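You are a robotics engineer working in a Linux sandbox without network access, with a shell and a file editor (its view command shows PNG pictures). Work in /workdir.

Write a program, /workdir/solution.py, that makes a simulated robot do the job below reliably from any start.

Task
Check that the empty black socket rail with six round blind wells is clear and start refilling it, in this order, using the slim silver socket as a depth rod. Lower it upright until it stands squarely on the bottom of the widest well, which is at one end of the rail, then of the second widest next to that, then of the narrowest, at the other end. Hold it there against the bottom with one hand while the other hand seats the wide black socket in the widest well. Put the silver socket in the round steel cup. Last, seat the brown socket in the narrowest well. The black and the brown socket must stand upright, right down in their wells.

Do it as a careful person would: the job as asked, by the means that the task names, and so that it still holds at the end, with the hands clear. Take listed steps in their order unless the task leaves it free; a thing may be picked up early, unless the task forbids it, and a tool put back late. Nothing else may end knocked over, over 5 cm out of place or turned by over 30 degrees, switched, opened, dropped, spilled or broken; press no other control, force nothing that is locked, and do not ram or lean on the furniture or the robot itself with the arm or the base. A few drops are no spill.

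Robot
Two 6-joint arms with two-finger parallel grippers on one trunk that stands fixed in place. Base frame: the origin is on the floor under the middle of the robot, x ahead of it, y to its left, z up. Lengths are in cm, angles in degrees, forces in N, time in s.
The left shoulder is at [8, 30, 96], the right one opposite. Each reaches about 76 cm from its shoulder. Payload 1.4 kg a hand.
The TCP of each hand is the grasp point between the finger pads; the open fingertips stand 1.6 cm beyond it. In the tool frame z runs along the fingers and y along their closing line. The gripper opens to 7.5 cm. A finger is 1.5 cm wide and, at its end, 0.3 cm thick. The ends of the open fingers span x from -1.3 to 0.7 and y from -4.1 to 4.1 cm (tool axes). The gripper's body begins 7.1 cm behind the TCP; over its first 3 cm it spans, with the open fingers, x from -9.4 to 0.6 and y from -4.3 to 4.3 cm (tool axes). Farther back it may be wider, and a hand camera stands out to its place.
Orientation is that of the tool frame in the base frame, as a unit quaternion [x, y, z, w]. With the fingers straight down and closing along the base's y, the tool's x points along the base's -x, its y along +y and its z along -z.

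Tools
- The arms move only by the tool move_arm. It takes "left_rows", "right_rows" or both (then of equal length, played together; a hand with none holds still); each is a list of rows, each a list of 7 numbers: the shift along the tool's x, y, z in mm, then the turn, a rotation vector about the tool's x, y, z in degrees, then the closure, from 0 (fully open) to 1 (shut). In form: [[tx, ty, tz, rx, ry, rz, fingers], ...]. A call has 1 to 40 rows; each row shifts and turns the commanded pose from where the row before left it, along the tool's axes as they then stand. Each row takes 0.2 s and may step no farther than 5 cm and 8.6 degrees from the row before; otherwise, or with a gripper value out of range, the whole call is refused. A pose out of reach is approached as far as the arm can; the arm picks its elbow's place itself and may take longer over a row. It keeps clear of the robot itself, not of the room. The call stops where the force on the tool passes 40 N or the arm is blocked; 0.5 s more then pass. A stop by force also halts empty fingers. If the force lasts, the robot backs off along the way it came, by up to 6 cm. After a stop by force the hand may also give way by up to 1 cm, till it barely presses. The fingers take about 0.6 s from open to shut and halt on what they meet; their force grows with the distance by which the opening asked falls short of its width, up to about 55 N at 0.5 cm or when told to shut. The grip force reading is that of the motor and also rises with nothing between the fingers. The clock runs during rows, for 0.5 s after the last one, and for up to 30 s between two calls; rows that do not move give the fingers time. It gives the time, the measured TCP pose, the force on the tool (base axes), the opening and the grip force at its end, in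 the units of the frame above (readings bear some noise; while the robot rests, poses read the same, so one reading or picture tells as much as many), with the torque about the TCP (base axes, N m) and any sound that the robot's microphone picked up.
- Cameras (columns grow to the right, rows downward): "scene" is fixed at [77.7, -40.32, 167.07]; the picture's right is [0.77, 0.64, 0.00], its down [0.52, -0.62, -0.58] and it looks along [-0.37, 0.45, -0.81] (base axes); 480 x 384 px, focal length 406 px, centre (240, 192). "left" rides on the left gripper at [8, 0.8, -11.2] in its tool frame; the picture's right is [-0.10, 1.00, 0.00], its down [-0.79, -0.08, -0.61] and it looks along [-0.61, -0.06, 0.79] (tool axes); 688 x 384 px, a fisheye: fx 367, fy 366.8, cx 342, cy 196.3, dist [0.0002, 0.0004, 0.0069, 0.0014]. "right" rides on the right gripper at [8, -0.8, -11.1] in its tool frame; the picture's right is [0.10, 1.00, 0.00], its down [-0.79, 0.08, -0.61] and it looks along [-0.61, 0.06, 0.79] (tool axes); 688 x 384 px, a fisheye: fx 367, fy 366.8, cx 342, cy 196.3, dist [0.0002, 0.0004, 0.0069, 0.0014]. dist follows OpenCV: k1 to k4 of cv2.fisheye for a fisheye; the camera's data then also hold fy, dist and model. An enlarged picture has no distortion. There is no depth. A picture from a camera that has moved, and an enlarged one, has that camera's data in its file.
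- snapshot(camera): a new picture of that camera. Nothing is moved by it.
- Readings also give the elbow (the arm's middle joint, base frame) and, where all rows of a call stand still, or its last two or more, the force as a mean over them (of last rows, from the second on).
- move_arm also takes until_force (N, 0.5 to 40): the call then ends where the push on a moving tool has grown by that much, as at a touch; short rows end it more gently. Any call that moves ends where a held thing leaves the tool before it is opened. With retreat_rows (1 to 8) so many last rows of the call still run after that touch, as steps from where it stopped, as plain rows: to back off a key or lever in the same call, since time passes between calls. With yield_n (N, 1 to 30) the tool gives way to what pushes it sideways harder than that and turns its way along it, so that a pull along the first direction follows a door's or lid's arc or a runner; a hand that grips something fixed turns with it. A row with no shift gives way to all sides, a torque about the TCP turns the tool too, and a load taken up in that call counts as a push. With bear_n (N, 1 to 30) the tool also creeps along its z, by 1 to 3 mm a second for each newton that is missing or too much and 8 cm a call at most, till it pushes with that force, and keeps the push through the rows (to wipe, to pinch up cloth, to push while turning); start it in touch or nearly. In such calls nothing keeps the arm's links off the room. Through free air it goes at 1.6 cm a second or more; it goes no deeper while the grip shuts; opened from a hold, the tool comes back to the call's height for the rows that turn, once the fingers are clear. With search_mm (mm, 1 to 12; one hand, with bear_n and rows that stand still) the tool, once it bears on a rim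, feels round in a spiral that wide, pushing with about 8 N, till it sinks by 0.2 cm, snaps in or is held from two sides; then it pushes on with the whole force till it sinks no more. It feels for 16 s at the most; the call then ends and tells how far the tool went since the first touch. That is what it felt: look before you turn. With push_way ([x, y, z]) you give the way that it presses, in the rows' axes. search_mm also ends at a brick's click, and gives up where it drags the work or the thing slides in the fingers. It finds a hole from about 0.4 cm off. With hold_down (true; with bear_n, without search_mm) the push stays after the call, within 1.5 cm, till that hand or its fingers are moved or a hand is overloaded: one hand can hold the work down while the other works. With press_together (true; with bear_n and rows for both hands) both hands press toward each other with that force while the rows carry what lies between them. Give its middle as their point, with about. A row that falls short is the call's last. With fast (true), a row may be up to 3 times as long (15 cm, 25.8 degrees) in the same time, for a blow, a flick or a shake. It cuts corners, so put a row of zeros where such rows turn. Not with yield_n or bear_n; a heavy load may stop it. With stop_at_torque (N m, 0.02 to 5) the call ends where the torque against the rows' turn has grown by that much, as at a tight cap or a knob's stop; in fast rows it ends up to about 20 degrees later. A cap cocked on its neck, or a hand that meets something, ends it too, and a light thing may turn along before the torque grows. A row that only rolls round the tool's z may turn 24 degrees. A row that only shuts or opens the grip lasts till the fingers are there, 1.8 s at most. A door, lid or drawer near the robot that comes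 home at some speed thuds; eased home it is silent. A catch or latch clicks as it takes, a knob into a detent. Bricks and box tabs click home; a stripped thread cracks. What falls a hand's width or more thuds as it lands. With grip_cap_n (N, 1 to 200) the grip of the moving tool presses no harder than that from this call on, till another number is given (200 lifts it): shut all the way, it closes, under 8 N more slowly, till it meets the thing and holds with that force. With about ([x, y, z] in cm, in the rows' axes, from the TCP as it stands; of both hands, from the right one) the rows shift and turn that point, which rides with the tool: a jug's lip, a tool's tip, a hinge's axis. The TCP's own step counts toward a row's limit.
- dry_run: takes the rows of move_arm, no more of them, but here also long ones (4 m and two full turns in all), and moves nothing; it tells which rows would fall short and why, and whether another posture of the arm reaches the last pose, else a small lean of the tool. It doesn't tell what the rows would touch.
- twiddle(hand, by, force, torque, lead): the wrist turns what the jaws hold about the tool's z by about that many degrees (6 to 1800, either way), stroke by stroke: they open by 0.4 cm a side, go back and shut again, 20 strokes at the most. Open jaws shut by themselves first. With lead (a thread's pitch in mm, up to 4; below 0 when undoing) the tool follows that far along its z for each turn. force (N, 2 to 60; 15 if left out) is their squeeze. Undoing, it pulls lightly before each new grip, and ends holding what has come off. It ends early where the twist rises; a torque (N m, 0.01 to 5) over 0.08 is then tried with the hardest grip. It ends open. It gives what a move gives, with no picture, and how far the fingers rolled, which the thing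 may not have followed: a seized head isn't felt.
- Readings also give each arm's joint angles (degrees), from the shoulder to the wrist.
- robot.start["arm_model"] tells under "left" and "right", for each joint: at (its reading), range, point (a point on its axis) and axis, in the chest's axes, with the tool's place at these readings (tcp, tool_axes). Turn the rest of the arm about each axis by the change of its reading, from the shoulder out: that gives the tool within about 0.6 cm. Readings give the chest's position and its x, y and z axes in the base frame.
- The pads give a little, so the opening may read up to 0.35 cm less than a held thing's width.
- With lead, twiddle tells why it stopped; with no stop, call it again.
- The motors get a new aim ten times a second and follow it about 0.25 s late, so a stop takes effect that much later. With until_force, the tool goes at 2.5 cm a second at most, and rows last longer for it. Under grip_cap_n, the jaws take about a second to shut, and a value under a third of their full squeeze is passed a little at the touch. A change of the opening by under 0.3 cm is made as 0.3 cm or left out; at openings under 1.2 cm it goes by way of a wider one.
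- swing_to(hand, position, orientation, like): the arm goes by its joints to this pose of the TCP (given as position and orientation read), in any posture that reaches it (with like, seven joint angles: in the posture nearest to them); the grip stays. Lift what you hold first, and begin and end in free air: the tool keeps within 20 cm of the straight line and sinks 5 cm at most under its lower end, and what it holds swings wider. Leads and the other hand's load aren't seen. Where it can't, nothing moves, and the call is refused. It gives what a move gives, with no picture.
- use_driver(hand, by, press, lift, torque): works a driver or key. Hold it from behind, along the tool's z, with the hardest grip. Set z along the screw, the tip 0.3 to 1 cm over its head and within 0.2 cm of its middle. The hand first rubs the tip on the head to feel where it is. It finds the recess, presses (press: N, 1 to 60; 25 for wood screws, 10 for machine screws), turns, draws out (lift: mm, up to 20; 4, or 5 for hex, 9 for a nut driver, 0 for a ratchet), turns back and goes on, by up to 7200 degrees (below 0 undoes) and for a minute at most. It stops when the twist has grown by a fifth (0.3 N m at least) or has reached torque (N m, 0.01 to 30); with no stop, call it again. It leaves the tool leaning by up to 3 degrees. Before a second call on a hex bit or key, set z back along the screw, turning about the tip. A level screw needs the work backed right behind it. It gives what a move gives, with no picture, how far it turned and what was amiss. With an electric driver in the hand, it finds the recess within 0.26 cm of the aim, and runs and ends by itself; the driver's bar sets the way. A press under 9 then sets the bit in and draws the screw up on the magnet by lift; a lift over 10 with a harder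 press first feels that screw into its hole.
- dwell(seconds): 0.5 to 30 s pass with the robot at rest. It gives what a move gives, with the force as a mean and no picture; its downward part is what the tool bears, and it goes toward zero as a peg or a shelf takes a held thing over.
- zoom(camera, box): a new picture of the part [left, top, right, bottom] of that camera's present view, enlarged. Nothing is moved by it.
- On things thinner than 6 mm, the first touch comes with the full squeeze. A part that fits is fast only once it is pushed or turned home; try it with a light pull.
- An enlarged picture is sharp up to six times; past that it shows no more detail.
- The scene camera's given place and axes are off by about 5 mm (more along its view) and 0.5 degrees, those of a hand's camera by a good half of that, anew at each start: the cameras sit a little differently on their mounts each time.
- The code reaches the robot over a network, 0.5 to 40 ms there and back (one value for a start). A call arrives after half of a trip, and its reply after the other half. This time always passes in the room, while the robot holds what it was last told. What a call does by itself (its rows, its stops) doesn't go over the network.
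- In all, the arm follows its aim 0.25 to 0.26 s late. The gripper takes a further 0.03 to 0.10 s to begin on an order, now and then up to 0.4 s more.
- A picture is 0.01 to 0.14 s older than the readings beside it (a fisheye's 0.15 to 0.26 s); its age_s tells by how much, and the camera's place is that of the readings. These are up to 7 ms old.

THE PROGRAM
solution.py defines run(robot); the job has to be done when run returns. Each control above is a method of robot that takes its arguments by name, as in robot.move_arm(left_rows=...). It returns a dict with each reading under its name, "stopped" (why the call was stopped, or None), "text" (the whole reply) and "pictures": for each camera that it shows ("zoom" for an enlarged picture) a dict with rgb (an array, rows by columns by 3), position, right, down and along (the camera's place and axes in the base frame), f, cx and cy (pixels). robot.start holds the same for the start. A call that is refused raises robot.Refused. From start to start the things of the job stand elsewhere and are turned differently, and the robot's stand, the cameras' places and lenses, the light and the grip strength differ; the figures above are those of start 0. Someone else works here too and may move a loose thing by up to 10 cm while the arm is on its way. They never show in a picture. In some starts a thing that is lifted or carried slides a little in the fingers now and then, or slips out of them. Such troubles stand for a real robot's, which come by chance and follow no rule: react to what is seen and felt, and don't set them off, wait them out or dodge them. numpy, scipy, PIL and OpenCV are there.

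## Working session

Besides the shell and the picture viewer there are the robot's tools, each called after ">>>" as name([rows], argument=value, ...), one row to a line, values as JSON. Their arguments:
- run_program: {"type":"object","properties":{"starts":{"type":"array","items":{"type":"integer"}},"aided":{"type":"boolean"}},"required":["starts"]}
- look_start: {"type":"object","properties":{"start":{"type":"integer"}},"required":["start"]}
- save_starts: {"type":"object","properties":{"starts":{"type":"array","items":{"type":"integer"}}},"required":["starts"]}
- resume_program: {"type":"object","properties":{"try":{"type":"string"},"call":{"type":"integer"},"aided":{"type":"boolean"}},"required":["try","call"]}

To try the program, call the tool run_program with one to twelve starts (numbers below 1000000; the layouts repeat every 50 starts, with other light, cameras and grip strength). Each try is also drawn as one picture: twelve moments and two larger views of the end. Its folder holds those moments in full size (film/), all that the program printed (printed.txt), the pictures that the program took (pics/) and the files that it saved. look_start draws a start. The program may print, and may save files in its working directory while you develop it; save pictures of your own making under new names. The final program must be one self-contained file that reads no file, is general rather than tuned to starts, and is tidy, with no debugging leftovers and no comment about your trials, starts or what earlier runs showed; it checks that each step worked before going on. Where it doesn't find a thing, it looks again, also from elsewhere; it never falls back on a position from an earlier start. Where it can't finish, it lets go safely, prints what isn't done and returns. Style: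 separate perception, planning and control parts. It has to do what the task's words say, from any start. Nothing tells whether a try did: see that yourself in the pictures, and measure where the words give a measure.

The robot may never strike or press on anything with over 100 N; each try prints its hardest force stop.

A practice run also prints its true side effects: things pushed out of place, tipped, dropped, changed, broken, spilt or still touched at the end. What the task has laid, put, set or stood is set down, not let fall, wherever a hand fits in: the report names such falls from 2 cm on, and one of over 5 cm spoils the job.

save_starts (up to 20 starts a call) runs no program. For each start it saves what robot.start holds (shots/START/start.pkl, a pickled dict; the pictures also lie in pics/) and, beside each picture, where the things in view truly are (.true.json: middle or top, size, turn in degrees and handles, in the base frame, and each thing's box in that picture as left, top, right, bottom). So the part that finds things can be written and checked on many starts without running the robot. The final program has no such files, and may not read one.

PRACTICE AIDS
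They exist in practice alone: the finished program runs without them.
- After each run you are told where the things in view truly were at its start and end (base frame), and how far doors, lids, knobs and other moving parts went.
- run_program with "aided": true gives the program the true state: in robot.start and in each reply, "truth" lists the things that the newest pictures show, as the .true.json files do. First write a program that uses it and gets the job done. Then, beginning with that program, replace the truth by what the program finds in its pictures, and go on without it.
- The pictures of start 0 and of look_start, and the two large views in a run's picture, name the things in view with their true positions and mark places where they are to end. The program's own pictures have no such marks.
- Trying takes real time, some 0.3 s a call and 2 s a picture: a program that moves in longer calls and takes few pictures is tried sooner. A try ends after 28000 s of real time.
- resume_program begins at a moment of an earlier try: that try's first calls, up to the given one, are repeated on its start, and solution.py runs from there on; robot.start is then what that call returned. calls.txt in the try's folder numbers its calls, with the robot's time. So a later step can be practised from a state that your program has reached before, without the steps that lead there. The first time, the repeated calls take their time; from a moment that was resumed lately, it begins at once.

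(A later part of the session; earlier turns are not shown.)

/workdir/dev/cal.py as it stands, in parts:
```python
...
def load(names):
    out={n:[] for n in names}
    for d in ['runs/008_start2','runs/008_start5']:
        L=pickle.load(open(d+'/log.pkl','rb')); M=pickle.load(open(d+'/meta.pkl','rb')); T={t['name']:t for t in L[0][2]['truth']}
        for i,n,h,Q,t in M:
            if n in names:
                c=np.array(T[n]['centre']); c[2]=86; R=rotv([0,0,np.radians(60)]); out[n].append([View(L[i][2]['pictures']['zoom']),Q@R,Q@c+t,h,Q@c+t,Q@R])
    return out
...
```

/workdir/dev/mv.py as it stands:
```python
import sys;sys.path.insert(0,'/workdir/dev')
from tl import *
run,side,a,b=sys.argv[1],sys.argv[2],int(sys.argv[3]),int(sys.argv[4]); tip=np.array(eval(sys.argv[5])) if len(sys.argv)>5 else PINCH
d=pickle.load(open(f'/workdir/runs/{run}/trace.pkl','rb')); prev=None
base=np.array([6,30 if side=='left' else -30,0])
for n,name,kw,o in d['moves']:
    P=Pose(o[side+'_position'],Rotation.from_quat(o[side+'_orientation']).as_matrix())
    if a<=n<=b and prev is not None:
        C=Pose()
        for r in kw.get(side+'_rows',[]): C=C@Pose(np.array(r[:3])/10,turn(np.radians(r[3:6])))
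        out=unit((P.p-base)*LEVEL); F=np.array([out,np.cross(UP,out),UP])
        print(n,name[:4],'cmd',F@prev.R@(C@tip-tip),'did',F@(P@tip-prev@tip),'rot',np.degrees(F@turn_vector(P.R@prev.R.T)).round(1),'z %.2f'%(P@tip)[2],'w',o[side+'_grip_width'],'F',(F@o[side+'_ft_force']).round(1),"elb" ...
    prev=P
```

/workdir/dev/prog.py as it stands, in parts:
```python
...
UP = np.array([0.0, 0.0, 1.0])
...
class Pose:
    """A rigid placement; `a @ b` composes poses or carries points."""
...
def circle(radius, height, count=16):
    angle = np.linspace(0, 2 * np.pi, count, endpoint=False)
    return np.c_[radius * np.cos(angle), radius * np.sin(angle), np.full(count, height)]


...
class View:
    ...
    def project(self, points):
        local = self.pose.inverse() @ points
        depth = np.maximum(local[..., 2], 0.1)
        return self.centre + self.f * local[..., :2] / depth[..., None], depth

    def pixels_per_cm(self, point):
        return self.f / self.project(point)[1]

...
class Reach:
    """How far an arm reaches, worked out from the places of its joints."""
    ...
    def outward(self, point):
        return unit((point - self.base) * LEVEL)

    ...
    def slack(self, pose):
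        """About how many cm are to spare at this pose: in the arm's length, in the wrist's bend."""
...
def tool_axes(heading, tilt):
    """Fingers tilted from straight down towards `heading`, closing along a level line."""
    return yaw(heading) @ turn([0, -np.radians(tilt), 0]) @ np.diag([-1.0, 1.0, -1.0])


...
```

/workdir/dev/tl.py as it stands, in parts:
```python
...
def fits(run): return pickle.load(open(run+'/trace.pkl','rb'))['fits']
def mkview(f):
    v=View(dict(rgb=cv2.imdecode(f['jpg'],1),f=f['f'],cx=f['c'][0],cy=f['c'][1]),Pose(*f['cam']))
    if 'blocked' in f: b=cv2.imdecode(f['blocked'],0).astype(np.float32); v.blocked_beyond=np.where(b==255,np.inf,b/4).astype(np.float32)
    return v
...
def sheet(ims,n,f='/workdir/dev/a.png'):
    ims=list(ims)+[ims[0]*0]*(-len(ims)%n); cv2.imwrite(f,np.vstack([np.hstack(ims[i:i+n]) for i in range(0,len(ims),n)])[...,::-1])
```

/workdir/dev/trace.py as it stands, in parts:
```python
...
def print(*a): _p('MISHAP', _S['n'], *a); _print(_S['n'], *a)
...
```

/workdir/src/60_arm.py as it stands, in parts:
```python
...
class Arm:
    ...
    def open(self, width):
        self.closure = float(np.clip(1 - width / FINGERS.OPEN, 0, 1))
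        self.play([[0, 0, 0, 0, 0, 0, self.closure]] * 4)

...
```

>>> run_program(starts=[51,19,54,58,28,25], aided=true)

```text
start 51: the program ran to its end; ended at 753 s after 745 calls; force stops 0; side effects: none; picture: runs/021_start51/film.png
truly, at the start (base frame, cm): deep socket middle [43.9, 4.7, 88.5], turned 139.0 degrees; 21 mm well of the 14 to 21 mm rail top [67.0, 1.9, 86.4], turned -120.0 degrees; 19 mm well of the 14 to 21 mm rail top [65.2, -1.2, 86.4], turned -120.0 degrees; 14 mm well of the 14 to 21 mm rail top [58.8, -12.3, 86.4], turned -120.0 degrees; impact socket middle [65.5, 13.5, 87.5], turned -37.0 degrees; steel parts cup middle [78.3, -19.9, 88.5], turned -133.0 degrees; wrench socket middle [50.4, -13.6, 88.0], turned -36.0 degrees; angle iron middle [44.5, -41.3, 87.5], turned -90.0 degrees; box of staples middle [46.5, 31.0, 87.7], turned -80.0 degrees; wire wheel eye shield middle [48.4, 39.5, 107.3], turned to -0.0 degrees (shut 0.0, open 70.0); tape measure middle [58.9, -51.8, 89.5], turned -50.0 degrees; grinder switch middle [51.1, 51.0, 89.6], turned to -0.0 degrees (shut 0.0, open 50.0); wire wheel middle [58.0, 39.5, 98.5], turned to 0.0 degrees (shut 0.0, open 360.0); socket rail middle [63.0, -5.0, 87.1], turned -120.0 degrees; grinding wheel eye shield middle [48.4, 62.5, 107.3], turned to -0.0 degrees (shut 0.0, open 70.0); grinding wheel middle [58.0, 62.5, 98.5], turned to 0.0 degrees (shut 0.0, open 360.0)
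truly, at the end (base frame, cm): deep socket middle [43.9, 4.7, 88.5], turned 139.0 degrees; 21 mm well of the 14 to 21 mm rail top [65.7, 1.4, 86.4], turned -119.0 degrees; 19 mm well of the 14 to 21 mm rail top [64.0, -1.7, 86.4], turned -119.0 degrees; 14 mm well of the 14 to 21 mm rail top [57.8, -13.0, 86.4], turned -119.0 degrees; impact socket middle [65.2, 12.9, 87.5], turned -36.0 degrees; steel parts cup middle [78.3, -19.9, 88.5], turned -133.0 degrees; wrench socket middle [53.1, -20.9, 88.0], turned -49.0 degrees; wire wheel eye shield middle [48.4, 39.5, 107.3], turned to -0.0 degrees (shut 0.0, open 70.0); box of staples middle [46.5, 31.0, 87.7], turned -80.0 degrees; angle iron middle [44.5, -41.3, 87.5], turned -90.0 degrees; wire wheel middle [58.0, 39.5, 98.5], turned to 0.0 degrees (shut 0.0, open 360.0); grinder switch middle [51.1, 51.0, 89.6], turned to -0.0 degrees (shut 0.0, open 50.0); grinding wheel eye shield middle [48.4, 62.5, 107.3], turned to -0.0 degrees (shut 0.0, open 70.0); tape measure middle [58.9, -51.8, 89.5], turned -50.0 degrees; socket rail middle [61.9, -5.6, 87.1], turned -119.0 degrees
truly, parts that move: wire wheel eye shield turns from 0 (shut) to 70 (open) degrees: -0 at the start, -0 to -0 on the way, -0 at the end; grinder switch turns from 0 (shut) to 50 (open) degrees: -0 at the start, -0 to -0 on the way, -0 at the end; wire wheel turns from 0 (shut) to 360 (open) degrees: 0 at the start, 0 to 0 on the way, 0 at the end; grinding wheel eye shield turns from 0 (shut) to 70 (open) degrees: -0 at the start, -0 to -0 on the way, -0 at the end; grinding wheel turns from 0 (shut) to 360 (open) degrees: 0 at the start, 0 to 0 on the way, 0 at the end
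475 Mishap: the brown socket is not where it was.

start 19: the program ran to its end; ended at 920 s after 788 calls; force stops 0; side effects: none; picture: runs/021_start19/film.png
truly, at the start (base frame, cm): deep socket middle [47.4, 3.4, 88.5], turned 156.0 degrees; 21 mm well of the 14 to 21 mm rail top [67.0, 6.9, 86.4], turned -120.0 degrees; 19 mm well of the 14 to 21 mm rail top [65.2, 3.8, 86.4], turned -120.0 degrees; 14 mm well of the 14 to 21 mm rail top [58.8, -7.3, 86.4], turned -120.0 degrees; impact socket middle [68.2, 16.5, 87.5], turned -162.0 degrees; steel parts cup middle [72.0, -18.5, 88.5], turned -168.0 degrees; wrench socket middle [51.5, -22.8, 88.0], turned 53.0 degrees; angle iron middle [44.5, -36.3, 87.5], turned -90.0 degrees; box of staples middle [46.5, 36.0, 87.7], turned -80.0 degrees; wire wheel eye shield middle [48.4, 44.5, 107.3], turned to -0.0 degrees (shut 0.0, open 70.0); wire wheel middle [58.0, 44.5, 98.5], turned to 0.0 degrees (shut 0.0, open 360.0); tape measure middle [58.9, -46.8, 89.5], turned -50.0 degrees; grinder switch middle [51.1, 56.0, 89.6], turned to -0.0 degrees (shut 0.0, open 50.0); socket rail middle [63.0, 0.0, 87.1], turned -120.0 degrees
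truly, at the end (base frame, cm): deep socket middle [47.4, 3.4, 88.5], turned 156.0 degrees; 21 mm well of the 14 to 21 mm rail top [65.1, 8.2, 86.4], turned -113.0 degrees; 19 mm well of the 14 to 21 mm rail top [63.7, 4.8, 86.4], turned -113.0 degrees; 14 mm well of the 14 to 21 mm rail top [58.8, -7.0, 86.4], turned -113.0 degrees; impact socket middle [63.7, 17.3, 87.5], turned -154.0 degrees; steel parts cup middle [72.0, -18.5, 88.5], turned -168.0 degrees; wrench socket middle [58.9, -17.2, 87.1], turned 21.0 degrees; wire wheel eye shield middle [48.4, 44.5, 107.3], turned to -0.0 degrees (shut 0.0, open 70.0); box of staples middle [46.5, 36.0, 87.7], turned -80.0 degrees; angle iron middle [44.5, -36.3, 87.5], turned -90.0 degrees; wire wheel middle [58.0, 44.5, 98.5], turned to 0.0 degrees (shut 0.0, open 360.0); grinder switch middle [51.1, 56.0, 89.6], turned to -0.0 degrees (shut 0.0, open 50.0); tape measure middle [58.9, -46.8, 89.5], turned -50.0 degrees
truly, parts that move: wire wheel eye shield turns from 0 (shut) to 70 (open) degrees: -0 at the start, -0 to -0 on the way, -0 at the end; wire wheel turns from 0 (shut) to 360 (open) degrees: 0 at the start, 0 to 0 on the way, 0 at the end; grinder switch turns from 0 (shut) to 50 (open) degrees: -0 at the start, -0 to -0 on the way, -0 at the end
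558 Mishap: the brown socket is not where it was.
595 Mishap: the right arm stopped: stopped in row 9 (right hand): the held thing left the tool; the commanded pose is now the measured one.
644 Mishap: not to be seen: brown socket.
692 Mishap: not to be seen: brown socket.
740 Mishap: not to be seen: brown socket.
788 Mishap: not to be seen: brown socket.
788 ], lost + [socket], scene_view(self.robot))
    ~~~~~~~~~~~~~~~^^^^^^^^^^^^^^^^^^^^^^^^^^^^^^^^^^^^^^^^^^^^^^^^^
  File "solution.py", line 1282, in look_round
    raise Mishap("not to be seen: " + ", ".join(shape.name for shape in missing), *missing)
<run_path>.Mishap: not to be seen: brown socket

start 54: the program ran to its end; ended at 205 s after 202 calls; force stops 0; side effects: chest rail s21 is still touched; picture: runs/021_start54/film.png
truly, at the start (base frame, cm): deep socket middle [45.5, 1.1, 88.5], turned 163.0 degrees; 21 mm well of the 14 to 21 mm rail top [67.0, 1.9, 86.4], turned -120.0 degrees; 19 mm well of the 14 to 21 mm rail top [65.2, -1.2, 86.4], turned -120.0 degrees; 14 mm well of the 14 to 21 mm rail top [58.8, -12.3, 86.4], turned -120.0 degrees; impact socket middle [55.2, 10.0, 87.5], turned 151.0 degrees; steel parts cup middle [58.7, -34.2, 88.5], turned 96.0 degrees; wrench socket middle [49.9, -9.6, 88.0], turned -39.0 degrees; angle iron middle [44.5, -41.3, 87.5], turned -90.0 degrees; box of staples middle [46.5, 31.0, 87.7], turned -80.0 degrees; wire wheel eye shield middle [48.4, 39.5, 107.3], turned to -0.0 degrees (shut 0.0, open 70.0); tape measure middle [58.9, -51.8, 89.5], turned -50.0 degrees; grinder switch middle [51.1, 51.0, 89.6], turned to -0.0 degrees (shut 0.0, open 50.0); wire wheel middle [58.0, 39.5, 98.5], turned to 0.0 degrees (shut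 0.0, open 360.0); socket rail middle [63.0, -5.0, 87.1], turned -120.0 degrees; grinding wheel eye shield middle [48.4, 62.5, 107.3], turned to -0.0 degrees (shut 0.0, open 70.0); grinding wheel middle [58.0, 62.5, 98.5], turned to 0.0 degrees (shut 0.0, open 360.0)
truly, at the end (base frame, cm): deep socket middle [45.5, 1.1, 88.5], turned 163.0 degrees; 21 mm well of the 14 to 21 mm rail top [67.8, 1.7, 86.4], turned -121.0 degrees; 19 mm well of the 14 to 21 mm rail top [65.9, -1.4, 86.4], turned -121.0 degrees; 14 mm well of the 14 to 21 mm rail top [59.2, -12.4, 86.4], turned -121.0 degrees; impact socket middle [68.1, 1.3, 92.8], turned 171.0 degrees; steel parts cup middle [58.7, -34.2, 88.5], turned 96.0 degrees; wrench socket middle [49.9, -9.6, 88.0], turned -39.0 degrees; socket rail middle [63.6, -5.2, 87.1], turned -121.0 degrees; angle iron middle [44.5, -41.3, 87.5], turned -90.0 degrees; bench grinder cord middle [85.1, 31.2, 90.0]; box of staples middle [46.5, 31.0, 87.7], turned -80.0 degrees; bench grinder plug middle [96.7, 22.0, 110.0], turned -90.0 degrees; wire wheel middle [58.0, 39.5, 98.5], turned to 0.0 degrees (shut 0.0, open 360.0); tape measure middle [58.9, -51.8, 89.5], turned -50.0 degrees; wire wheel eye shield middle [48.4, 39.5, 107.3], turned to -0.0 degrees (shut 0.0, open 70.0)
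truly, parts that move: wire wheel eye shield turns from 0 (shut) to 70 (open) degrees: -0 at the start, -0 to -0 on the way, -0 at the end; grinder switch turns from 0 (shut) to 50 (open) degrees: -0 at the start, -0 to -0 on the way, -0 at the end; wire wheel turns from 0 (shut) to 360 (open) degrees: 0 at the start, 0 to 0 on the way, 0 at the end; grinding wheel eye shield turns from 0 (shut) to 70 (open) degrees: -0 at the start, -0 to -0 on the way, -0 at the end; grinding wheel turns from 0 (shut) to 360 (open) degrees: 0 at the start, 0 to 0 on the way, 0 at the end
202 ^^^^^^^^^^^^^^^^^^^^^^
  File "solution.py", line 1428, in f
    try: r = g(self, *a, **k); return r
             ~^^^^^^^^^^^^^^^
  File "solution.py", line 859, in settle
    raise Mishap(f"the {self.side} hand can't get where it should")
<run_path>.Mishap: the left hand can't get where it should

start 58: the program ran to its end; ended at 771 s after 764 calls; force stops 0; side effects: none; picture: runs/021_start58/film.png
truly, at the start (base frame, cm): deep socket middle [46.2, -1.1, 88.5], turned 115.0 degrees; 21 mm well of the 14 to 21 mm rail top [67.0, 6.9, 86.4], turned -120.0 degrees; 19 mm well of the 14 to 21 mm rail top [65.2, 3.8, 86.4], turned -120.0 degrees; 14 mm well of the 14 to 21 mm rail top [58.8, -7.3, 86.4], turned -120.0 degrees; impact socket middle [55.4, 15.8, 87.5], turned 115.0 degrees; steel parts cup middle [78.0, -21.4, 88.5], turned 70.0 degrees; wrench socket middle [51.9, -27.3, 88.0], turned -74.0 degrees; angle iron middle [44.5, -36.3, 87.5], turned -90.0 degrees; box of staples middle [46.6, 36.0, 87.7], turned -79.0 degrees; wire wheel eye shield middle [48.4, 44.5, 107.3], turned to -0.0 degrees (shut 0.0, open 70.0); wire wheel middle [58.0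, 44.5, 98.5], turned to 0.0 degrees (shut 0.0, open 360.0); tape measure middle [58.9, -46.8, 89.5], turned -50.0 degrees; grinder switch middle [51.1, 56.0, 89.6], turned to -0.0 degrees (shut 0.0, open 50.0); socket rail middle [63.0, 0.0, 87.1], turned -120.0 degrees; grinding wheel eye shield middle [48.4, 67.5, 107.3], turned to -0.0 degrees (shut 0.0, open 70.0); grinding wheel middle [58.0, 67.5, 98.5], turned to 0.0 degrees (shut 0.0, open 360.0)
truly, at the end (base frame, cm): deep socket middle [46.2, -1.1, 88.5], turned 115.0 degrees; 21 mm well of the 14 to 21 mm rail top [64.5, 6.4, 86.4], turned -115.0 degrees; 19 mm well of the 14 to 21 mm rail top [62.9, 3.1, 86.4], turned -115.0 degrees; 14 mm well of the 14 to 21 mm rail top [57.4, -8.5, 86.4], turned -115.0 degrees; impact socket middle [63.4, 19.5, 87.5], turned 111.0 degrees; steel parts cup middle [78.0, -21.4, 88.5], turned 70.0 degrees; wrench socket middle [51.0, -28.8, 88.0], turned -66.0 degrees; angle iron middle [44.5, -36.3, 87.5], turned -90.0 degrees; wire wheel eye shield middle [48.4, 44.5, 107.3], turned to -0.0 degrees (shut 0.0, open 70.0); box of staples middle [46.6, 36.0, 87.7], turned -79.0 degrees; wire wheel middle [58.0, 44.5, 98.5], turned to 0.0 degrees (shut 0.0, open 360.0); tape measure middle [58.9, -46.8, 89.5], turned -50.0 degrees; grinder switch middle [51.1, 56.0, 89.6], turned to -0.0 degrees (shut 0.0, open 50.0); grinding wheel eye shield middle [48.4, 67.5, 107.3], turned to -0.0 degrees (shut 0.0, open 70.0)
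truly, parts that move: wire wheel eye shield turns from 0 (shut) to 70 (open) degrees: -0 at the start, -0 to -0 on the way, -0 at the end; wire wheel turns from 0 (shut) to 360 (open) degrees: 0 at the start, 0 to 0 on the way, 0 at the end; grinder switch turns from 0 (shut) to 50 (open) degrees: -0 at the start, -0 to -0 on the way, -0 at the end; grinding wheel eye shield turns from 0 (shut) to 70 (open) degrees: -0 at the start, -0 to -0 on the way, -0 at the end; grinding wheel turns from 0 (shut) to 360 (open) degrees: 0 at the start, 0 to 0 on the way, 0 at the end
24 Mishap: the black socket is not where it was.

start 28: the program ran to its end; ended at 425 s after 428 calls; force stops 0; side effects: chest rail s21 is still touched; picture: runs/021_start28/film.png
truly, at the start (base frame, cm): deep socket middle [47.0, -10.0, 88.5], turned -92.0 degrees; 21 mm well of the 14 to 21 mm rail top [62.0, 6.9, 86.4], turned -120.0 degrees; 19 mm well of the 14 to 21 mm rail top [60.2, 3.8, 86.4], turned -120.0 degrees; 14 mm well of the 14 to 21 mm rail top [53.8, -7.3, 86.4], turned -120.0 degrees; impact socket middle [44.2, 8.7, 87.5], turned 41.0 degrees; steel parts cup middle [56.4, -34.6, 88.5], turned 47.0 degrees; wrench socket middle [45.3, -20.0, 88.0], turned -106.0 degrees; angle iron middle [39.5, -36.3, 87.5], turned -90.0 degrees; box of staples middle [41.5, 36.0, 87.7], turned -80.0 degrees; wire wheel eye shield middle [43.4, 44.5, 107.3], turned to -0.0 degrees (shut 0.0, open 70.0); wire wheel middle [53.0, 44.5, 98.5], turned to 0.0 degrees (shut 0.0, open 360.0); tape measure middle [53.9, -46.8, 89.5], turned -50.0 degrees; grinder switch middle [46.1, 56.0, 89.6], turned to -0.0 degrees (shut 0.0, open 50.0); socket rail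 middle [58.0, 0.0, 87.1], turned -120.0 degrees; grinding wheel eye shield middle [43.4, 67.5, 107.3], turned to -0.0 degrees (shut 0.0, open 70.0); grinding wheel middle [53.0, 67.5, 98.5], turned to 0.0 degrees (shut 0.0, open 360.0)
truly, at the end (base frame, cm): deep socket middle [47.0, -10.0, 88.5], turned -92.0 degrees; 21 mm well of the 14 to 21 mm rail top [58.8, 8.6, 86.4], turned -108.0 degrees; 19 mm well of the 14 to 21 mm rail top [57.7, 5.2, 86.4], turned -108.0 degrees; 14 mm well of the 14 to 21 mm rail top [53.6, -7.0, 86.4], turned -108.0 degrees; impact socket middle [58.6, 8.8, 90.6], turned 61.0 degrees; steel parts cup middle [56.4, -34.6, 88.5], turned 47.0 degrees; wrench socket middle [45.3, -20.0, 88.0], turned -106.0 degrees; socket rail middle [56.3, 1.0, 87.1], turned -108.0 degrees; angle iron middle [39.5, -36.3, 87.5], turned -90.0 degrees; box of staples middle [41.5, 36.0, 87.7], turned -80.0 degrees; tape measure middle [53.9, -46.8, 89.5], turned -50.0 degrees; bench grinder cord middle [80.1, 36.2, 90.0]; wire wheel middle [53.0, 44.5, 98.5], turned to 0.0 degrees (shut 0.0, open 360.0); wire wheel eye shield middle [43.4, 44.5, 107.3], turned to -0.0 degrees (shut 0.0, open 70.0); bench grinder plug middle [91.7, 27.0, 110.0], turned -90.0 degrees
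truly, parts that move: wire wheel eye shield turns from 0 (shut) to 70 (open) degrees: -0 at the start, -0 to -0 on the way, -0 at the end; wire wheel turns from 0 (shut) to 360 (open) degrees: 0 at the start, 0 to 0 on the way, 0 at the end; grinder switch turns from 0 (shut) to 50 (open) degrees: -0 at the start, -0 to -0 on the way, -0 at the end; grinding wheel eye shield turns from 0 (shut) to 70 (open) degrees: -0 at the start, -0 to -0 on the way, -0 at the end; grinding wheel turns from 0 (shut) to 360 (open) degrees: 0 at the start, 0 to 0 on the way, 0 at the end
428   ~~~~~~~~~~^^^^^^^^^^^^^^^^^^
  File "solution.py", line 1428, in f
    try: r = g(self, *a, **k); return r
             ~^^^^^^^^^^^^^^^
  File "solution.py", line 952, in sight
    raise Mishap(f"the {shape.name} is not where it was", shape)
<run_path>.Mishap: the socket rail is not where it was

start 25: the program ran to its end; ended at 443 s after 446 calls; force stops 0; side effects: chest rail s21 on the floor; chest rail s21 was dropped, not set down; picture: runs/021_start25/film.png
truly, at the start (base frame, cm): deep socket middle [40.1, 4.6, 88.5], turned -165.0 degrees; 21 mm well of the 14 to 21 mm rail top [57.0, 11.9, 86.4], turned -120.0 degrees; 19 mm well of the 14 to 21 mm rail top [55.2, 8.8, 86.4], turned -120.0 degrees; 14 mm well of the 14 to 21 mm rail top [48.8, -2.3, 86.4], turned -120.0 degrees; impact socket middle [34.4, 21.3, 87.5], turned 49.0 degrees; steel parts cup middle [59.2, -20.0, 88.5], turned -54.0 degrees; wrench socket middle [45.0, -20.7, 88.0], turned -18.0 degrees; angle iron middle [34.5, -31.3, 87.5], turned -90.0 degrees; box of staples middle [36.5, 41.0, 87.7], turned -80.0 degrees; tape measure middle [48.9, -41.8, 89.5], turned -50.0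 degrees; wire wheel middle [48.0, 49.5, 98.5], turned to 0.0 degrees (shut 0.0, open 360.0); wire wheel eye shield middle [38.4, 49.5, 107.3], turned to -0.0 degrees (shut 0.0, open 70.0); socket rail middle [53.0, 5.0, 87.1], turned -120.0 degrees; ratchet strap middle [76.4, -31.9, 89.5], turned -60.0 degrees; bench grinder cord middle [75.1, 41.2, 90.0]; club hammer middle [70.3, -46.9, 87.9], turned 177.0 degrees
truly, at the end (base frame, cm): deep socket middle [40.1, 4.6, 88.5], turned -165.0 degrees; 21 mm well of the 14 to 21 mm rail top [55.1, 13.0, 86.4], turned -112.0 degrees; 19 mm well of the 14 to 21 mm rail top [53.7, 9.6, 86.4], turned -112.0 degrees; 14 mm well of the 14 to 21 mm rail top [48.9, -2.3, 86.4], turned -112.0 degrees; impact socket middle [28.4, 22.9, 1.6], turned 64.0 degrees; steel parts cup middle [59.2, -20.0, 88.5], turned -54.0 degrees; wrench socket middle [45.0, -20.7, 88.0], turned -18.0 degrees; angle iron middle [34.5, -31.3, 87.5], turned -90.0 degrees; box of staples middle [36.5, 41.0, 87.7], turned -80.0 degrees; tape measure middle [48.9, -41.8, 89.5], turned -50.0 degrees; socket rail middle [52.1, 5.6, 87.1], turned -112.0 degrees; wire wheel eye shield middle [38.4, 49.5, 107.3], turned to -0.0 degrees (shut 0.0, open 70.0); wire wheel middle [48.0, 49.5, 98.5], turned to 0.0 degrees (shut 0.0, open 360.0)
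truly, parts that move: wire wheel turns from 0 (shut) to 360 (open) degrees: 0 at the start, 0 to 0 on the way, 0 at the end; wire wheel eye shield turns from 0 (shut) to 70 (open) degrees: -0 at the start, -0 to -0 on the way, -0 at the end; grinding wheel eye shield turns from 0 (shut) to 70 (open) degrees: -0 at the start, -0 to -0 on the way, -0 at the end
446 ocket)
    ~~~~~~~~~~^^^^^^^^
  File "solution.py", line 1428, in f
    try: r = g(self, *a, **k); return r
             ~^^^^^^^^^^^^^^^
  File "solution.py", line 952, in sight
    raise Mishap(f"the {shape.name} is not where it was", shape)
<run_path>.Mishap: the black socket is not where it was
```

```bash
cd /workdir && for r in runs/021_*; do echo $r; grep TRIAL $r/trace.txt | awk '{k=$2" "$3" g"$4; s[k]=s[k] $5} END{for(k in s) print k, s[k]}' | sort -k1,1 -k3,3 -k2,2g | awk '{printf "%s%s %s:%s  ", ($1$3!=p?"\n  "$1" "$3" ":""), "", $2, $4; p=$1$3} END{print ""}'; done; grep -h TRIAL runs/021_start51/trace.txt runs/021_start19/trace.txt | head -34 | cut -c7-170
```

```text
runs/021_start19

  black g0  -0.3:11   -0.2:10   -0.1:01   0:11   0.1:10  
  black g1  -0.3:11   -0.2:11   -0.1:10   0:10   0.1:10  
runs/021_start25

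  black g0  -0.3:10   -0.2:11   -0.1:11   0:11   0.1:10  
  black g1  -0.3:00   -0.2:11   -0.1:11   0:11   0.1:00  
runs/021_start28

  black g0  -0.3:1   -0.2:1   -0.1:11   0:10   0.1:01  
  black g1  -0.3:1   -0.2:11   -0.1:11   0:11   0.1:11  
runs/021_start51

  black g0  -0.3:11   -0.2:11   -0.1:11   0:11   0.1:01  
  black g1  -0.3:11   -0.2:11   -0.1:01   0:10   0.1:00  
  brown g0  -0.3:1   -0.2:1   -0.1:1   0:1   0.1:1  
  brown g1  -0.3:1   -0.2:1   -0.1:1   0:1   0.1:0  
runs/021_start54

  black g0  -0.1:0   0:0   0.1:1  
  black g1  -0.2:1   -0.1:1   0:0   0.1:1  
runs/021_start58

  black g0  -0.3:11   -0.2:11   -0.1:11   0:11   0.1:01  
  black g1  -0.3:11   -0.2:10   -0.1:11   0:11   0.1:00  
  brown g0  -0.3:1   -0.2:1   -0.1:1   0:1   0.1:1  
  brown g1  -0.3:0   -0.2:1   -0.1:1   0:1   0.1:1  
black 0.1 1 0 0.23/0.79 0.40/0.02 0.49/0.01 0.47/0.01 0.39/-0.02
black 0.1 0 0 0.33/0.06 0.43/0.04 0.49/0.01 0.71/0.02 0.88/0.02
black 0 1 1 -0.03/0.52 -0.00/0.07 -0.18/-1.37
black 0 0 1 -0.08/0.02 -0.01/-0.08 -0.07/-0.74
black -0.1 1 0 0.00/0.81 -0.14/0.17 0.08/-0.04 -0.01/-0.04 0.14/-0.12 -0.03/-0.11 -0.00/-0.13
black -0.1 0 1 0.02/1.06 0.04/0.75 -0.18/-0.39 -0.14/-0.73
black -0.2 1 1 -0.12/0.08 -0.26/-0.33 -0.18/-0.29 -0.18/-0.48 -0.23/-0.99
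black -0.2 0 1 -0.26/0.11 -0.12/-0.23 -0.30/-0.59 -0.24/-0.81
black -0.3 1 1 -0.21/0.93 -0.41/0.05 -0.28/-0.10 -0.34/-0.70
black -0.3 0 1 -0.33/0.37 -0.29/0.02 -0.26/-0.22 -0.21/-0.24 -0.31/-0.76
black 0.1 1 0 0.13/0.44 0.01/-0.03 0.03/-0.01 0.03/-0.04 0.15/0.07
black 0.1 0 1 -0.18/-0.33 0.08/-0.77
black 0 1 0 -0.00/0.35 -0.15/0.18 -0.14/0.17 -0.03/0.18 0.15/0.04 0.26/-0.19 0.65/-0.12 0.51/-0.15 0.32/-0.20 0.31/-0.22
black 0 0 1 -0.04/0.68 0.09/0.75 0.03/0.12 0.01/-0.02 -0.01/-0.45 -0.06/-1.02
black -0.1 1 1 -0.09/0.67 -0.06/0.12 -0.11/-0.48 -0.14/-0.73
black -0.1 0 1 -0.19/1.35 -0.13/1.36 0.03/1.45 -0.06/0.78 -0.04/0.65 -0.17/-0.03 -0.14/-0.31 -0.02/-0.27 -0.03/-0.57 -0.07/-0.81
black -0.2 1 1 -0.26/0.27 -0.20/-0.32 -0.33/-0.86
black -0.2 0 1 -0.23/0.23 -0.25/-0.39 -0.23/-0.66
black -0.3 1 1 -0.39/0.65 -0.39/0.42 -0.32/0.47 -0.31/0.45 -0.15/0.57 -0.15/0.32 -0.34/-0.13 -0.37/-0.36 -0.27/-0.36 -0.18/-0.41 -0.29/-0.94
black -0.3 0 1 -0.35/0.60 -0.36/0.57 -0.28/0.53 -0.23/0.93 -0.15/0.96 -0.40/0.41 -0.33/0.33 -0.22/0.17 -0.36/-0.40 -0.32/-0.62
brown 0.1 1 0 0.08/0.61 -0.04/0.49 0.03/0.51 0.27/0.56 0.25/0.24 -0.05/-0.23 0.23/-0.20 0.60/-0.26 0.59/-0.28 0.59/-0.30
brown 0.1 0 1 0.14/0.63 0.08/0.26 0.10/0.00 0.03/-0.54 0.22/-0.71
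brown 0 1 1 -0.12/0.36 -0.01/0.21 -0.05/0.06 0.09/0.05 0.11/-0.30 0.09/-0.39 -0.06/-0.95
brown 0 0 1 0.16/0.84 -0.08/0.04 -0.06/-0.39 0.19/-0.30 0.05/-0.87
brown -0.1 1 1 -0.16/0.35 -0.16/-0.03 -0.12/-0.25 -0.06/-0.47 -0.03/-0.77
brown -0.1 0 1 -0.13/0.62 0.01/0.63 -0.13/0.10 -0.05/-0.20 -0.10/-0.47 -0.12/-0.83
brown -0.2 1 1 -0.11/0.83 -0.24/0.36 -0.33/0.03 -0.14/-0.19 -0.17/-0.45 -0.22/-0.90
brown -0.2 0 1 -0.43/0.55 -0.24/0.63 0.00/0.71 -0.09/0.24 -0.18/-0.21 -0.20/-0.42 -0.19/-0.67
brown -0.3 1 1 -0.39/0.07 -0.24/-0.15 -0.25/-0.41 -0.27/-0.51 -0.29/-0.69
brown -0.3 0 1 -0.16/0.87 -0.35/0.47 -0.37/0.19 -0.26/0.20 -0.23/-0.03 -0.17/-0.16 -0.16/-0.40 -0.23/-0.66
black 0.1 1 1 0.02/0.36 0.02/-0.09 0.14/-0.21 0.16/-0.43 0.09/-0.81
black 0.1 0 1 0.13/0.89 0.11/0.77 0.20/0.66 0.12/0.32 0.13/-0.21 0.22/-0.46 0.04/-0.92
black 0 1 1 0.07/1.07 0.01/0.64 -0.11/0.02 0.00/0.07 0.02/-0.10 0.10/-0.25 -0.04/-0.82
black 0 0 1 0.00/0.79 -0.07/0.40 -0.01/0.21 0.01/-0.39 -0.03/-0.72
```

```bash
cd /workdir && awk '$1>=588 && $1<=612' runs/021_start19/trace.txt | cut -c1-170; tail -28 runs/021_start25/trace.txt | grep -E "^ +[0-9]+ |END" | cut -c1-170; python3 dev/mv.py 021_start54 left 190 202 "(1.5,0,2.3)" | cut -c1-150; ls runs/021_start25/ runs/021_start25/film
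```

```text
  592 grip  r brown  sc 0.84/0.84 mer 0.61/0.62 sh 0.74 w 2.19 foot [ 1.52 -0.01  3.3 ] d [-0.03 -0.12  0.04] 0.2 lean 0.4 true 0 est-true [-0.13 -0.15  0.09]
593 END take right t=606.9 brown socket [ 60.8 -26.2  90.2] 0 rel [-25.32  -9.45   2.2 ] silver [-3.31 14.46  0.  ] 0 
  593 ramp [3.   4.43]
  595 settle r 1 calls EXC [-1.71 10.08  0.4 ] 10.6
  608 find socket rail [61.59  0.03 86.  ] true [62.   0.8 87.1] sc 0.81 sh 1.00 next 0.56
  608 find steel cup [ 71.69 -19.3   86.  ] true [ 72.  -18.5  88.5] sc 0.85 sh 1.00 next 0.29
  608 find black socket [63.25 16.6  86.  ] true [63.7 17.3 87.5] sc 0.71 sh 1.00 next 0.36
  608 find brown socket None true [ 58.9 -17.2  87.1] sc 0.44 sh 1.00 next 0.42
  608 find silver socket [47.02  2.43 86.  ] true [47.4  3.4 88.5] sc 0.75 sh 1.00 next 0.38
  611 find brown socket None true [ 58.9 -17.2  87.1] sc 0.37 sh 1.00 next 0.33
190 move cmd [0.07 0.   2.  ] did [ 0.28 -0.03  3.49] rot [ 0.1 -1.7 -0. ] z 91.05 w 3.1 F [-2.6 -0.  -0.7] elb 24.1 
191 move cmd [-0.29  0.02 -1.48] did [-0.55 -0.03 -2.27] rot [ 0.   2.7 -0. ] z 88.78 w 3.1 F [-5.6 -0.2 -1.8] elb 23.8 
192 move cmd [0.24 0.05 0.54] did [0.27 0.06 0.6 ] rot [ 0.1 -0.6  0.1] z 89.38 w 3.1 F [-2.9 -0.4 -0.1] elb 18.4 
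193 move cmd [-0.09  0.01  1.38] did [-0.18  0.08  0.42] rot [ 0.   0.3 -0.1] z 89.79 w 3.1 F [ 5.3  0.6 -2.2] elb 17.4 
194 move cmd [ 0.08 -0.06  0.67] did [-0.18 -0.14 -0.3 ] rot [ 0.2  0.4 -0. ] z 89.50 w 3.1 F [ 5.8  0.4 -1.5] elb 20.4 
195 move cmd [0.31 0.07 1.24] did [0.44 0.08 2.37] rot [-0.1 -2.4  0.1] z 91.86 w 3.1 F [-0.7  0.  -0.4] elb 15.8 
196 move cmd [-0.19 -0.   -0.77] did [-0.32 -0.03 -1.84] rot [-0.   1.1 -0.2] z 90.03 w 3.1 F [ 2.5 -0.4 -1.3] elb 27.7 
197 move cmd [0.14 0.02 0.5 ] did [ 0.52 -0.    2.64] rot [-0.1 -2.4 -0. ] z 92.66 w 3.1 F [-4.1  0.8 -1.3] elb 21.1 
198 move cmd [-0.31  0.02 -3.21] did [-0.37 -0.03 -3.8 ] rot [ 0.2  2.9 -0. ] z 88.87 w 3.1 F [3.7 0.3 0.2] elb 27.8 
199 move cmd [0.09 0.04 0.4 ] did [-0.01  0.08  0.29] rot [-0.1 -0.1  0.1] z 89.16 w 3.1 F [-4.8 -0.3 -1.8] elb 27.2 
200 move cmd [ 0.09 -0.02  0.2 ] did [0.18 0.06 0.03] rot [ 0.  -0.4  0.1] z 89.19 w 3.1 F [12.9 -0.1  0.9] elb 26.0 
201 move cmd [-0.06 -0.07  0.19] did [-0.32 -0.19 -0.75] rot [ 0.   0.9 -0.2] z 88.43 w 3.1 F [-8.8 -0.1 -2.9] elb 27.9 
202 move cmd [0.24 0.09 0.7 ] did [0.67 0.14 3.08] rot [ 0.  -2.7  0.2] z 91.51 w 3.1 F [-2.1  0.2  0.7] elb 17.9 
runs/021_start25/:
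calls.txt
film
film.png
pics
printed.txt
solution.py
trace.pkl
trace.txt

runs/021_start25/film:
00_0s.png
01_36s.png
02_61s.png
03_78s.png
04_102s.png
05_129s.png
06_161s.png
07_200s.png
08_248s.png
09_291s.png
10_362s.png
11_443s.png
```

```bash
cd /workdir && cat > dev/v1.py <<'E'
from tl import *
ims=[]
F=[f for f in fits('runs/021_start19') if f['kind']=='survey' and f['n']>600]
print([(f['n']) for f in F][:12]); print(F[0]['truth']['wrench socket'])
def crop(f,p,w,size=400):
    v=mkview(f); m=v.project(np.array(p,float))[0]; k=size/(w*v.pixels_per_cm(np.array(p,float)))
    return cv2.warpAffine((255*(v.rgb/255)**.7).astype(np.uint8),np.float32([[k,0,size/2-k*m[0]],[0,k,size/2-k*m[1]]]),(size,size),flags=cv2.INTER_CUBIC)
for f in F[:4]: ims.append(crop(f,f['truth']['wrench socket']['centre'],14))
for r in ('021_start25','020_start33','020_start36','020_start54'):
    f=[f for f in fits('runs/'+r) if f['kind']=='survey'][0]; v=mkview(f); c=np.array(f['truth']['socket rail']['centre'])
    for x in (20,25,30,35,40):
        for y in range(-40,41,2): cv2.circle(v.rgb,tuple(v.project(np.array([x,y,86.]))[0].astype(int)),3,(255,0,0) if x!=30 else (0,0,255),-1)
    ims.append(cv2.resize(v.rgb[:1536,:1536],(400,400),interpolation=cv2.INTER_AREA))
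sheet(ims,4)
E
python3 dev/v1.py
```

```text
[608, 611, 614, 617, 620, 632, 644, 656, 659, 662, 665, 668]
{'name': 'wrench socket', 'centre': [58.9, -17.2, 87.1], 'size': [2.3, 2.2, 4.0], 'yaw': 21.0, 'tilt': 90, 'foot_top_z': [85.7, 88.5]}
```

View /workdir/dev/a.png

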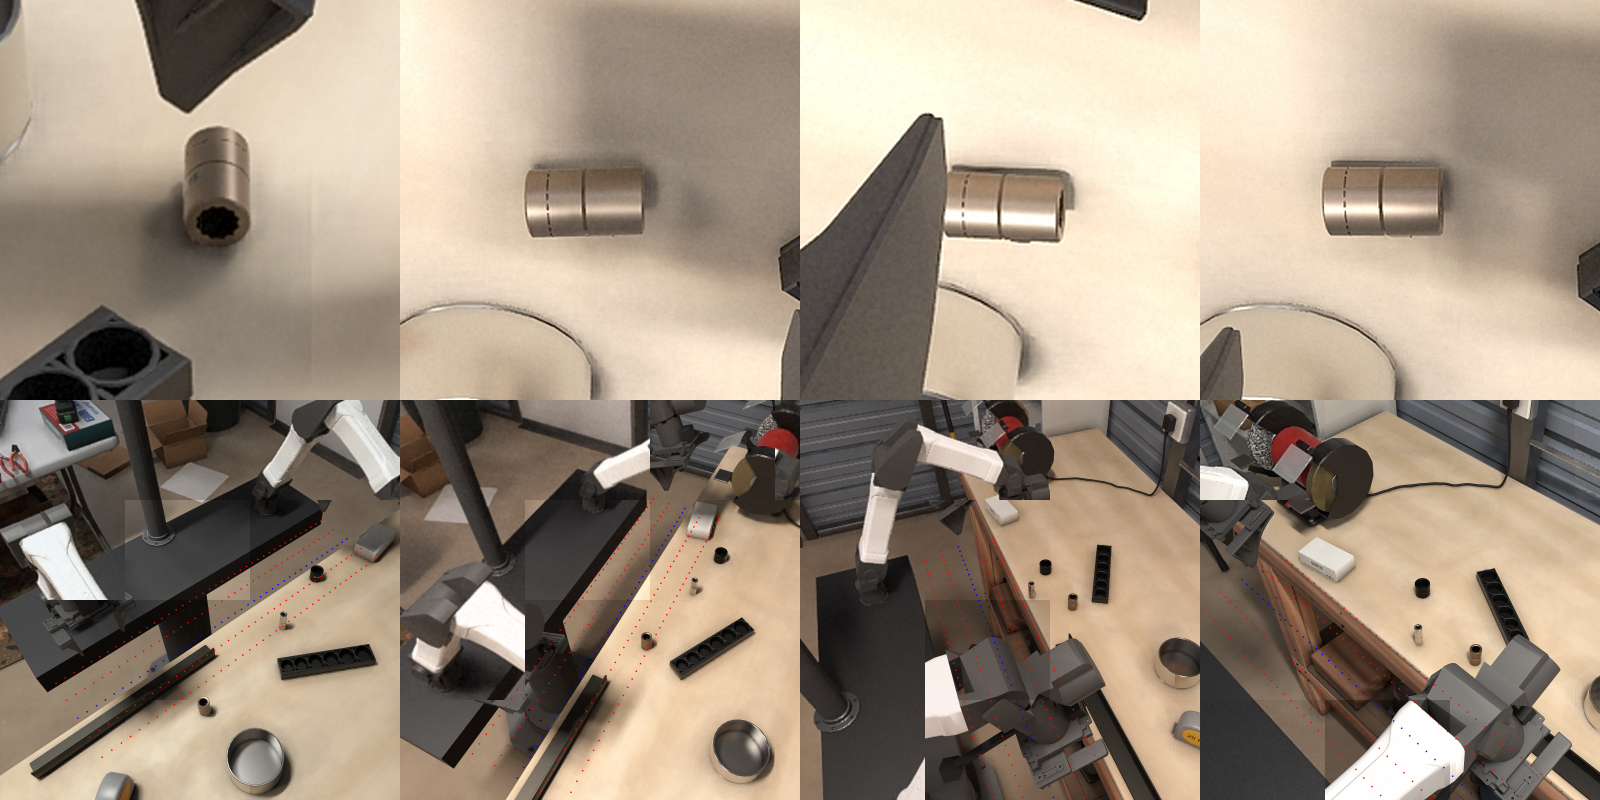

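```bash
cd /workdir && cat dev/kin.py | head -60; cat dev/t_plan.py | head -30; ls shots | tr '\n' ' '
```

```text
import numpy as np
from scipy.spatial.transform import Rotation as Rot
def rotv(v):
    v=np.asarray(v,float); a=np.linalg.norm(v)
    if a<1e-12: return np.eye(3)
    k=v/a; K=np.array([[0,-k[2],k[1]],[k[2],0,-k[0]],[-k[1],k[0],0]])
    return np.eye(3)+np.sin(a)*K+(1-np.cos(a))*K@K
def logr(R): return Rot.from_matrix(R).as_rotvec()
def tool_R(heading,tilt):
    return rotv([0,0,np.radians(heading)])@rotv([0,-np.radians(tilt),0])@np.diag([-1.,1,-1])
class Kin:
    def __init__(s,start,side):
        m=start['arm_model'][side]; ax=np.array(start['chest axes']).T; c=np.array(start['chest position'])
        s.idx=[i for i,a in enumerate(m['axis']) if np.linalg.norm(a)>.5]
        s.at=np.array(m['at'])[s.idx]; s.rng=np.array(m['range'])[s.idx]
        s.pt=np.array(m['point'])[s.idx]@ax.T+c; a=np.array(m['axis'])[s.idx]@ax.T; s.ax=a/np.linalg.norm(a,axis=1)[:,None]
        s.tcp=ax@np.array(m['tcp'])+c; s.R0=Rot.from_matrix(ax@np.array(m['tool_axes']).T).as_matrix()
    def fk(s,q):
        R=np.eye(3); t=np.zeros(3); P=[];A=[]
        for i in range(6):
            P.append(R@s.pt[i]+t); A.append(R@s.ax[i])
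            Ri=rotv(s.ax[i]*np.radians(q[i]-s.at[i])); t=t+R@(s.pt[i]-Ri@s.pt[i]); R=R@Ri
        return R@s.tcp+t,R@s.R0,np.array(P),np.array(A)
    def ik(s,p,R,q=None,it=60):
        q=s.at.copy() if q is None else np.array(q,float)
        for _ in range(it):
            pp,RR,P,A=s.fk(q); e=np.r_[p-pp,20*logr(R@RR.T)]
            if np.linalg.norm(e)<.01: break
            J=np.vstack([np.cross(A,pp-P).T,20*A.T])
            d=np.degrees(np.linalg.solve(J.T@J+.3*np.eye(6),J.T@e)); d*=min(1,20/max(1e-9,abs(d).max()))
            q=np.clip(q+d,s.rng[:,0],s.rng[:,1])
        return q,np.linalg.norm(e)
if __name__=='__main__':
    import pickle
    st=pickle.load(open('shots/0/start.pkl','rb')); k=Kin(st,'right')
    print('max radial reach at z=90 (rows tilt, cols heading rel. to radial)')
    H=[0,15,30,45,60,75,90,105,120,135,150]
    print('     ',H)
    for tilt in [-60,-45,-30,-15,0,15,30,40,45,50,55,60,70]:
        row=[]
        for h in H:
            best=0;q=None
            for r in np.arange(40,80,.5):
                q,e=k.ik(np.array([6+r,-30,90.]),tool_R(h,tilt),q)
                if e<.1: best=r;qb=q
            row.append(best)
        print(tilt,row)
import sys,pickle,time; sys.path.insert(0,'dev'); from prog import *; from lay import layout
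np.set_printoptions(suppress=True,precision=2,linewidth=170)
N={SILVER:'deep socket',BLACK:'impact socket',BROWN:'wrench socket',RAIL:'socket rail',CUP:'steel parts cup'}
for s in eval(sys.argv[1]):
    st=pickle.load(open(f'shots/{s}/start.pkl','rb')); T=layout(s); w=World()
    for k,n in N.items(): w.put(k,Pose([*T[n]['centre'][:2],86],yaw(60)))
    for pitch in (-5,0,5):
        L,R=[Planner(Reach(st,h),w,Pose(R=turn([0,np.radians(pitch),0])),Pose([29,y,103],tool_axes(0,25))) for h,y in(('left',-30),('right',30))]; t0=time.time(); out=[]
        for P,sock,er in ((L,SILVER,[L.in_well(0),L.in_well(1)]),(R,SILVER,[R.in_well(5),R.in_cup()]),(L,BLACK,[L.in_well(0)]),(R,BROWN,[R.in_well(5)])):
            c,g=P.grasp(sock,w.places[sock],er)
            if g is None: out.append('NONE'); continue
            gr=g.inverse()@w.places[sock]; d=P.delivery(sock,gr,er[-1]); d0=P.delivery(sock,gr,er[0]); sl=min(P.reach.slack(P.holding(gr,*d0[1:]).shifted(3*UP)@P.to_reading))
            out.append(f'{c:4.1f} t{degrees_between(g.axis,-UP):2.0f} s{np.degrees(np.arctan2(*g.axis[1::-1]))-P.reach.bearing(g.p):3.0f} b{86+sock.height-(g@FINGERTIP)[2]:.1f} k{sl:.1f}'+(f' (n{np.linalg.norm((d[1].foot-w.places[CUP].p)[:2]):.1f} l{d[1].lean} d{d[1].drop})' if len(er[-1])>1 else ''))
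        print(s,'%2d'%pitch,' | '.join(out),f'{time.time()-t0:.1f}s')
0 1 10 11 12 13 14 15 16 17 18 19 2 20 21 22 23 24 25 26 27 28 29 3 30 31 32 33 34 35 36 37 38 39 4 5 6 7 8 9 
```

```bash
cd /workdir && cat > /tmp/k.py <<'E'
import sys,pickle; sys.path.insert(0,'/workdir/dev'); from prog import *; from kin import Kin
st=pickle.load(open('/workdir/shots/0/start.pkl','rb')); R=Reach(st,'right'); k=Kin(st,'right'); print(R.base,k.rng.round().tolist(),k.at)
print('r range with slack>=1 at z=90; cols slant 0..105; [roll at rmax]')
for tilt in (-35,-25,-15,0,15,30,45):
    row=[]
    for h in (0,30,45,60,75,90,105):
        ok=[r for r in range(25,80) if min(R.slack(Pose([6+r,-30,90],tool_axes(h,tilt))))>=1]
        if ok:
            q,e=k.ik(np.array([6+ok[-1],-30,90.]),tool_axes(h,tilt),it=200); P=Pose([6+ok[-1],-30,90],tool_axes(h,tilt)); side=np.cross(UP,R.outward(P@R.wrist))
            roll=np.degrees(np.arctan2(P.R[:,0]@side,P.R[:,1]@side))
            row.append(f'{ok[-1]}[{q[5]:.0f}/{roll:.0f}{"" if e<.1 else "x"}]')
        else: row.append('-')
    print(tilt,row)
E
python3 /tmp/k.py
```

```text
[  5.99 -30.03  96.  ] [[-148.0, 173.0], [-88.0, 118.0], [2.0, 175.0], [-88.0, 88.0], [2.0, 178.0], [-118.0, 118.0]] [ -0.3    7.83 118.24  53.21  89.65  -0.31]
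r range with slack>=1 at z=90; cols slant 0..105; [roll at rmax]
-35 ['-', '-', '-', '27[-36/-36]', '35[-51/-51]', '44[-70/-70]', '52[-90/-90]']
-25 ['-', '25[-19/-19]', '28[-30/-30]', '33[-43/-43]', '39[-58/-58]', '45[-75/-75]', '52[-93/-93]']
-15 ['31[0/0]', '33[-23/-23]', '35[-36/-36]', '38[-49/-49]', '42[-64/-64]', '46[-79/-79]', '50[-95/-95]']
0 ['43[0/0]', '43[-27/-27]', '44[-41/-41]', '45[-55/-55]', '46[-70/-70]', '47[-85/-85]', '48[-100/-100]']
15 ['51[0/0]', '50[-29/-29]', '50[-44/-44]', '50[-59/-59]', '48[-75/-75]', '47[-90/-90]', '44[-106/-106]']
30 ['57[0/0]', '56[-29/-29]', '55[-44/-44]', '53[-61/-61]', '50[-79/-79]', '45[-97/-97]', '38[-114/-114]']
45 ['64[0/0]', '62[-26/-26]', '59[-42/-42]', '56[-61/-61]', '52[-82/-82]', '41[-107/-107]', '-']
```

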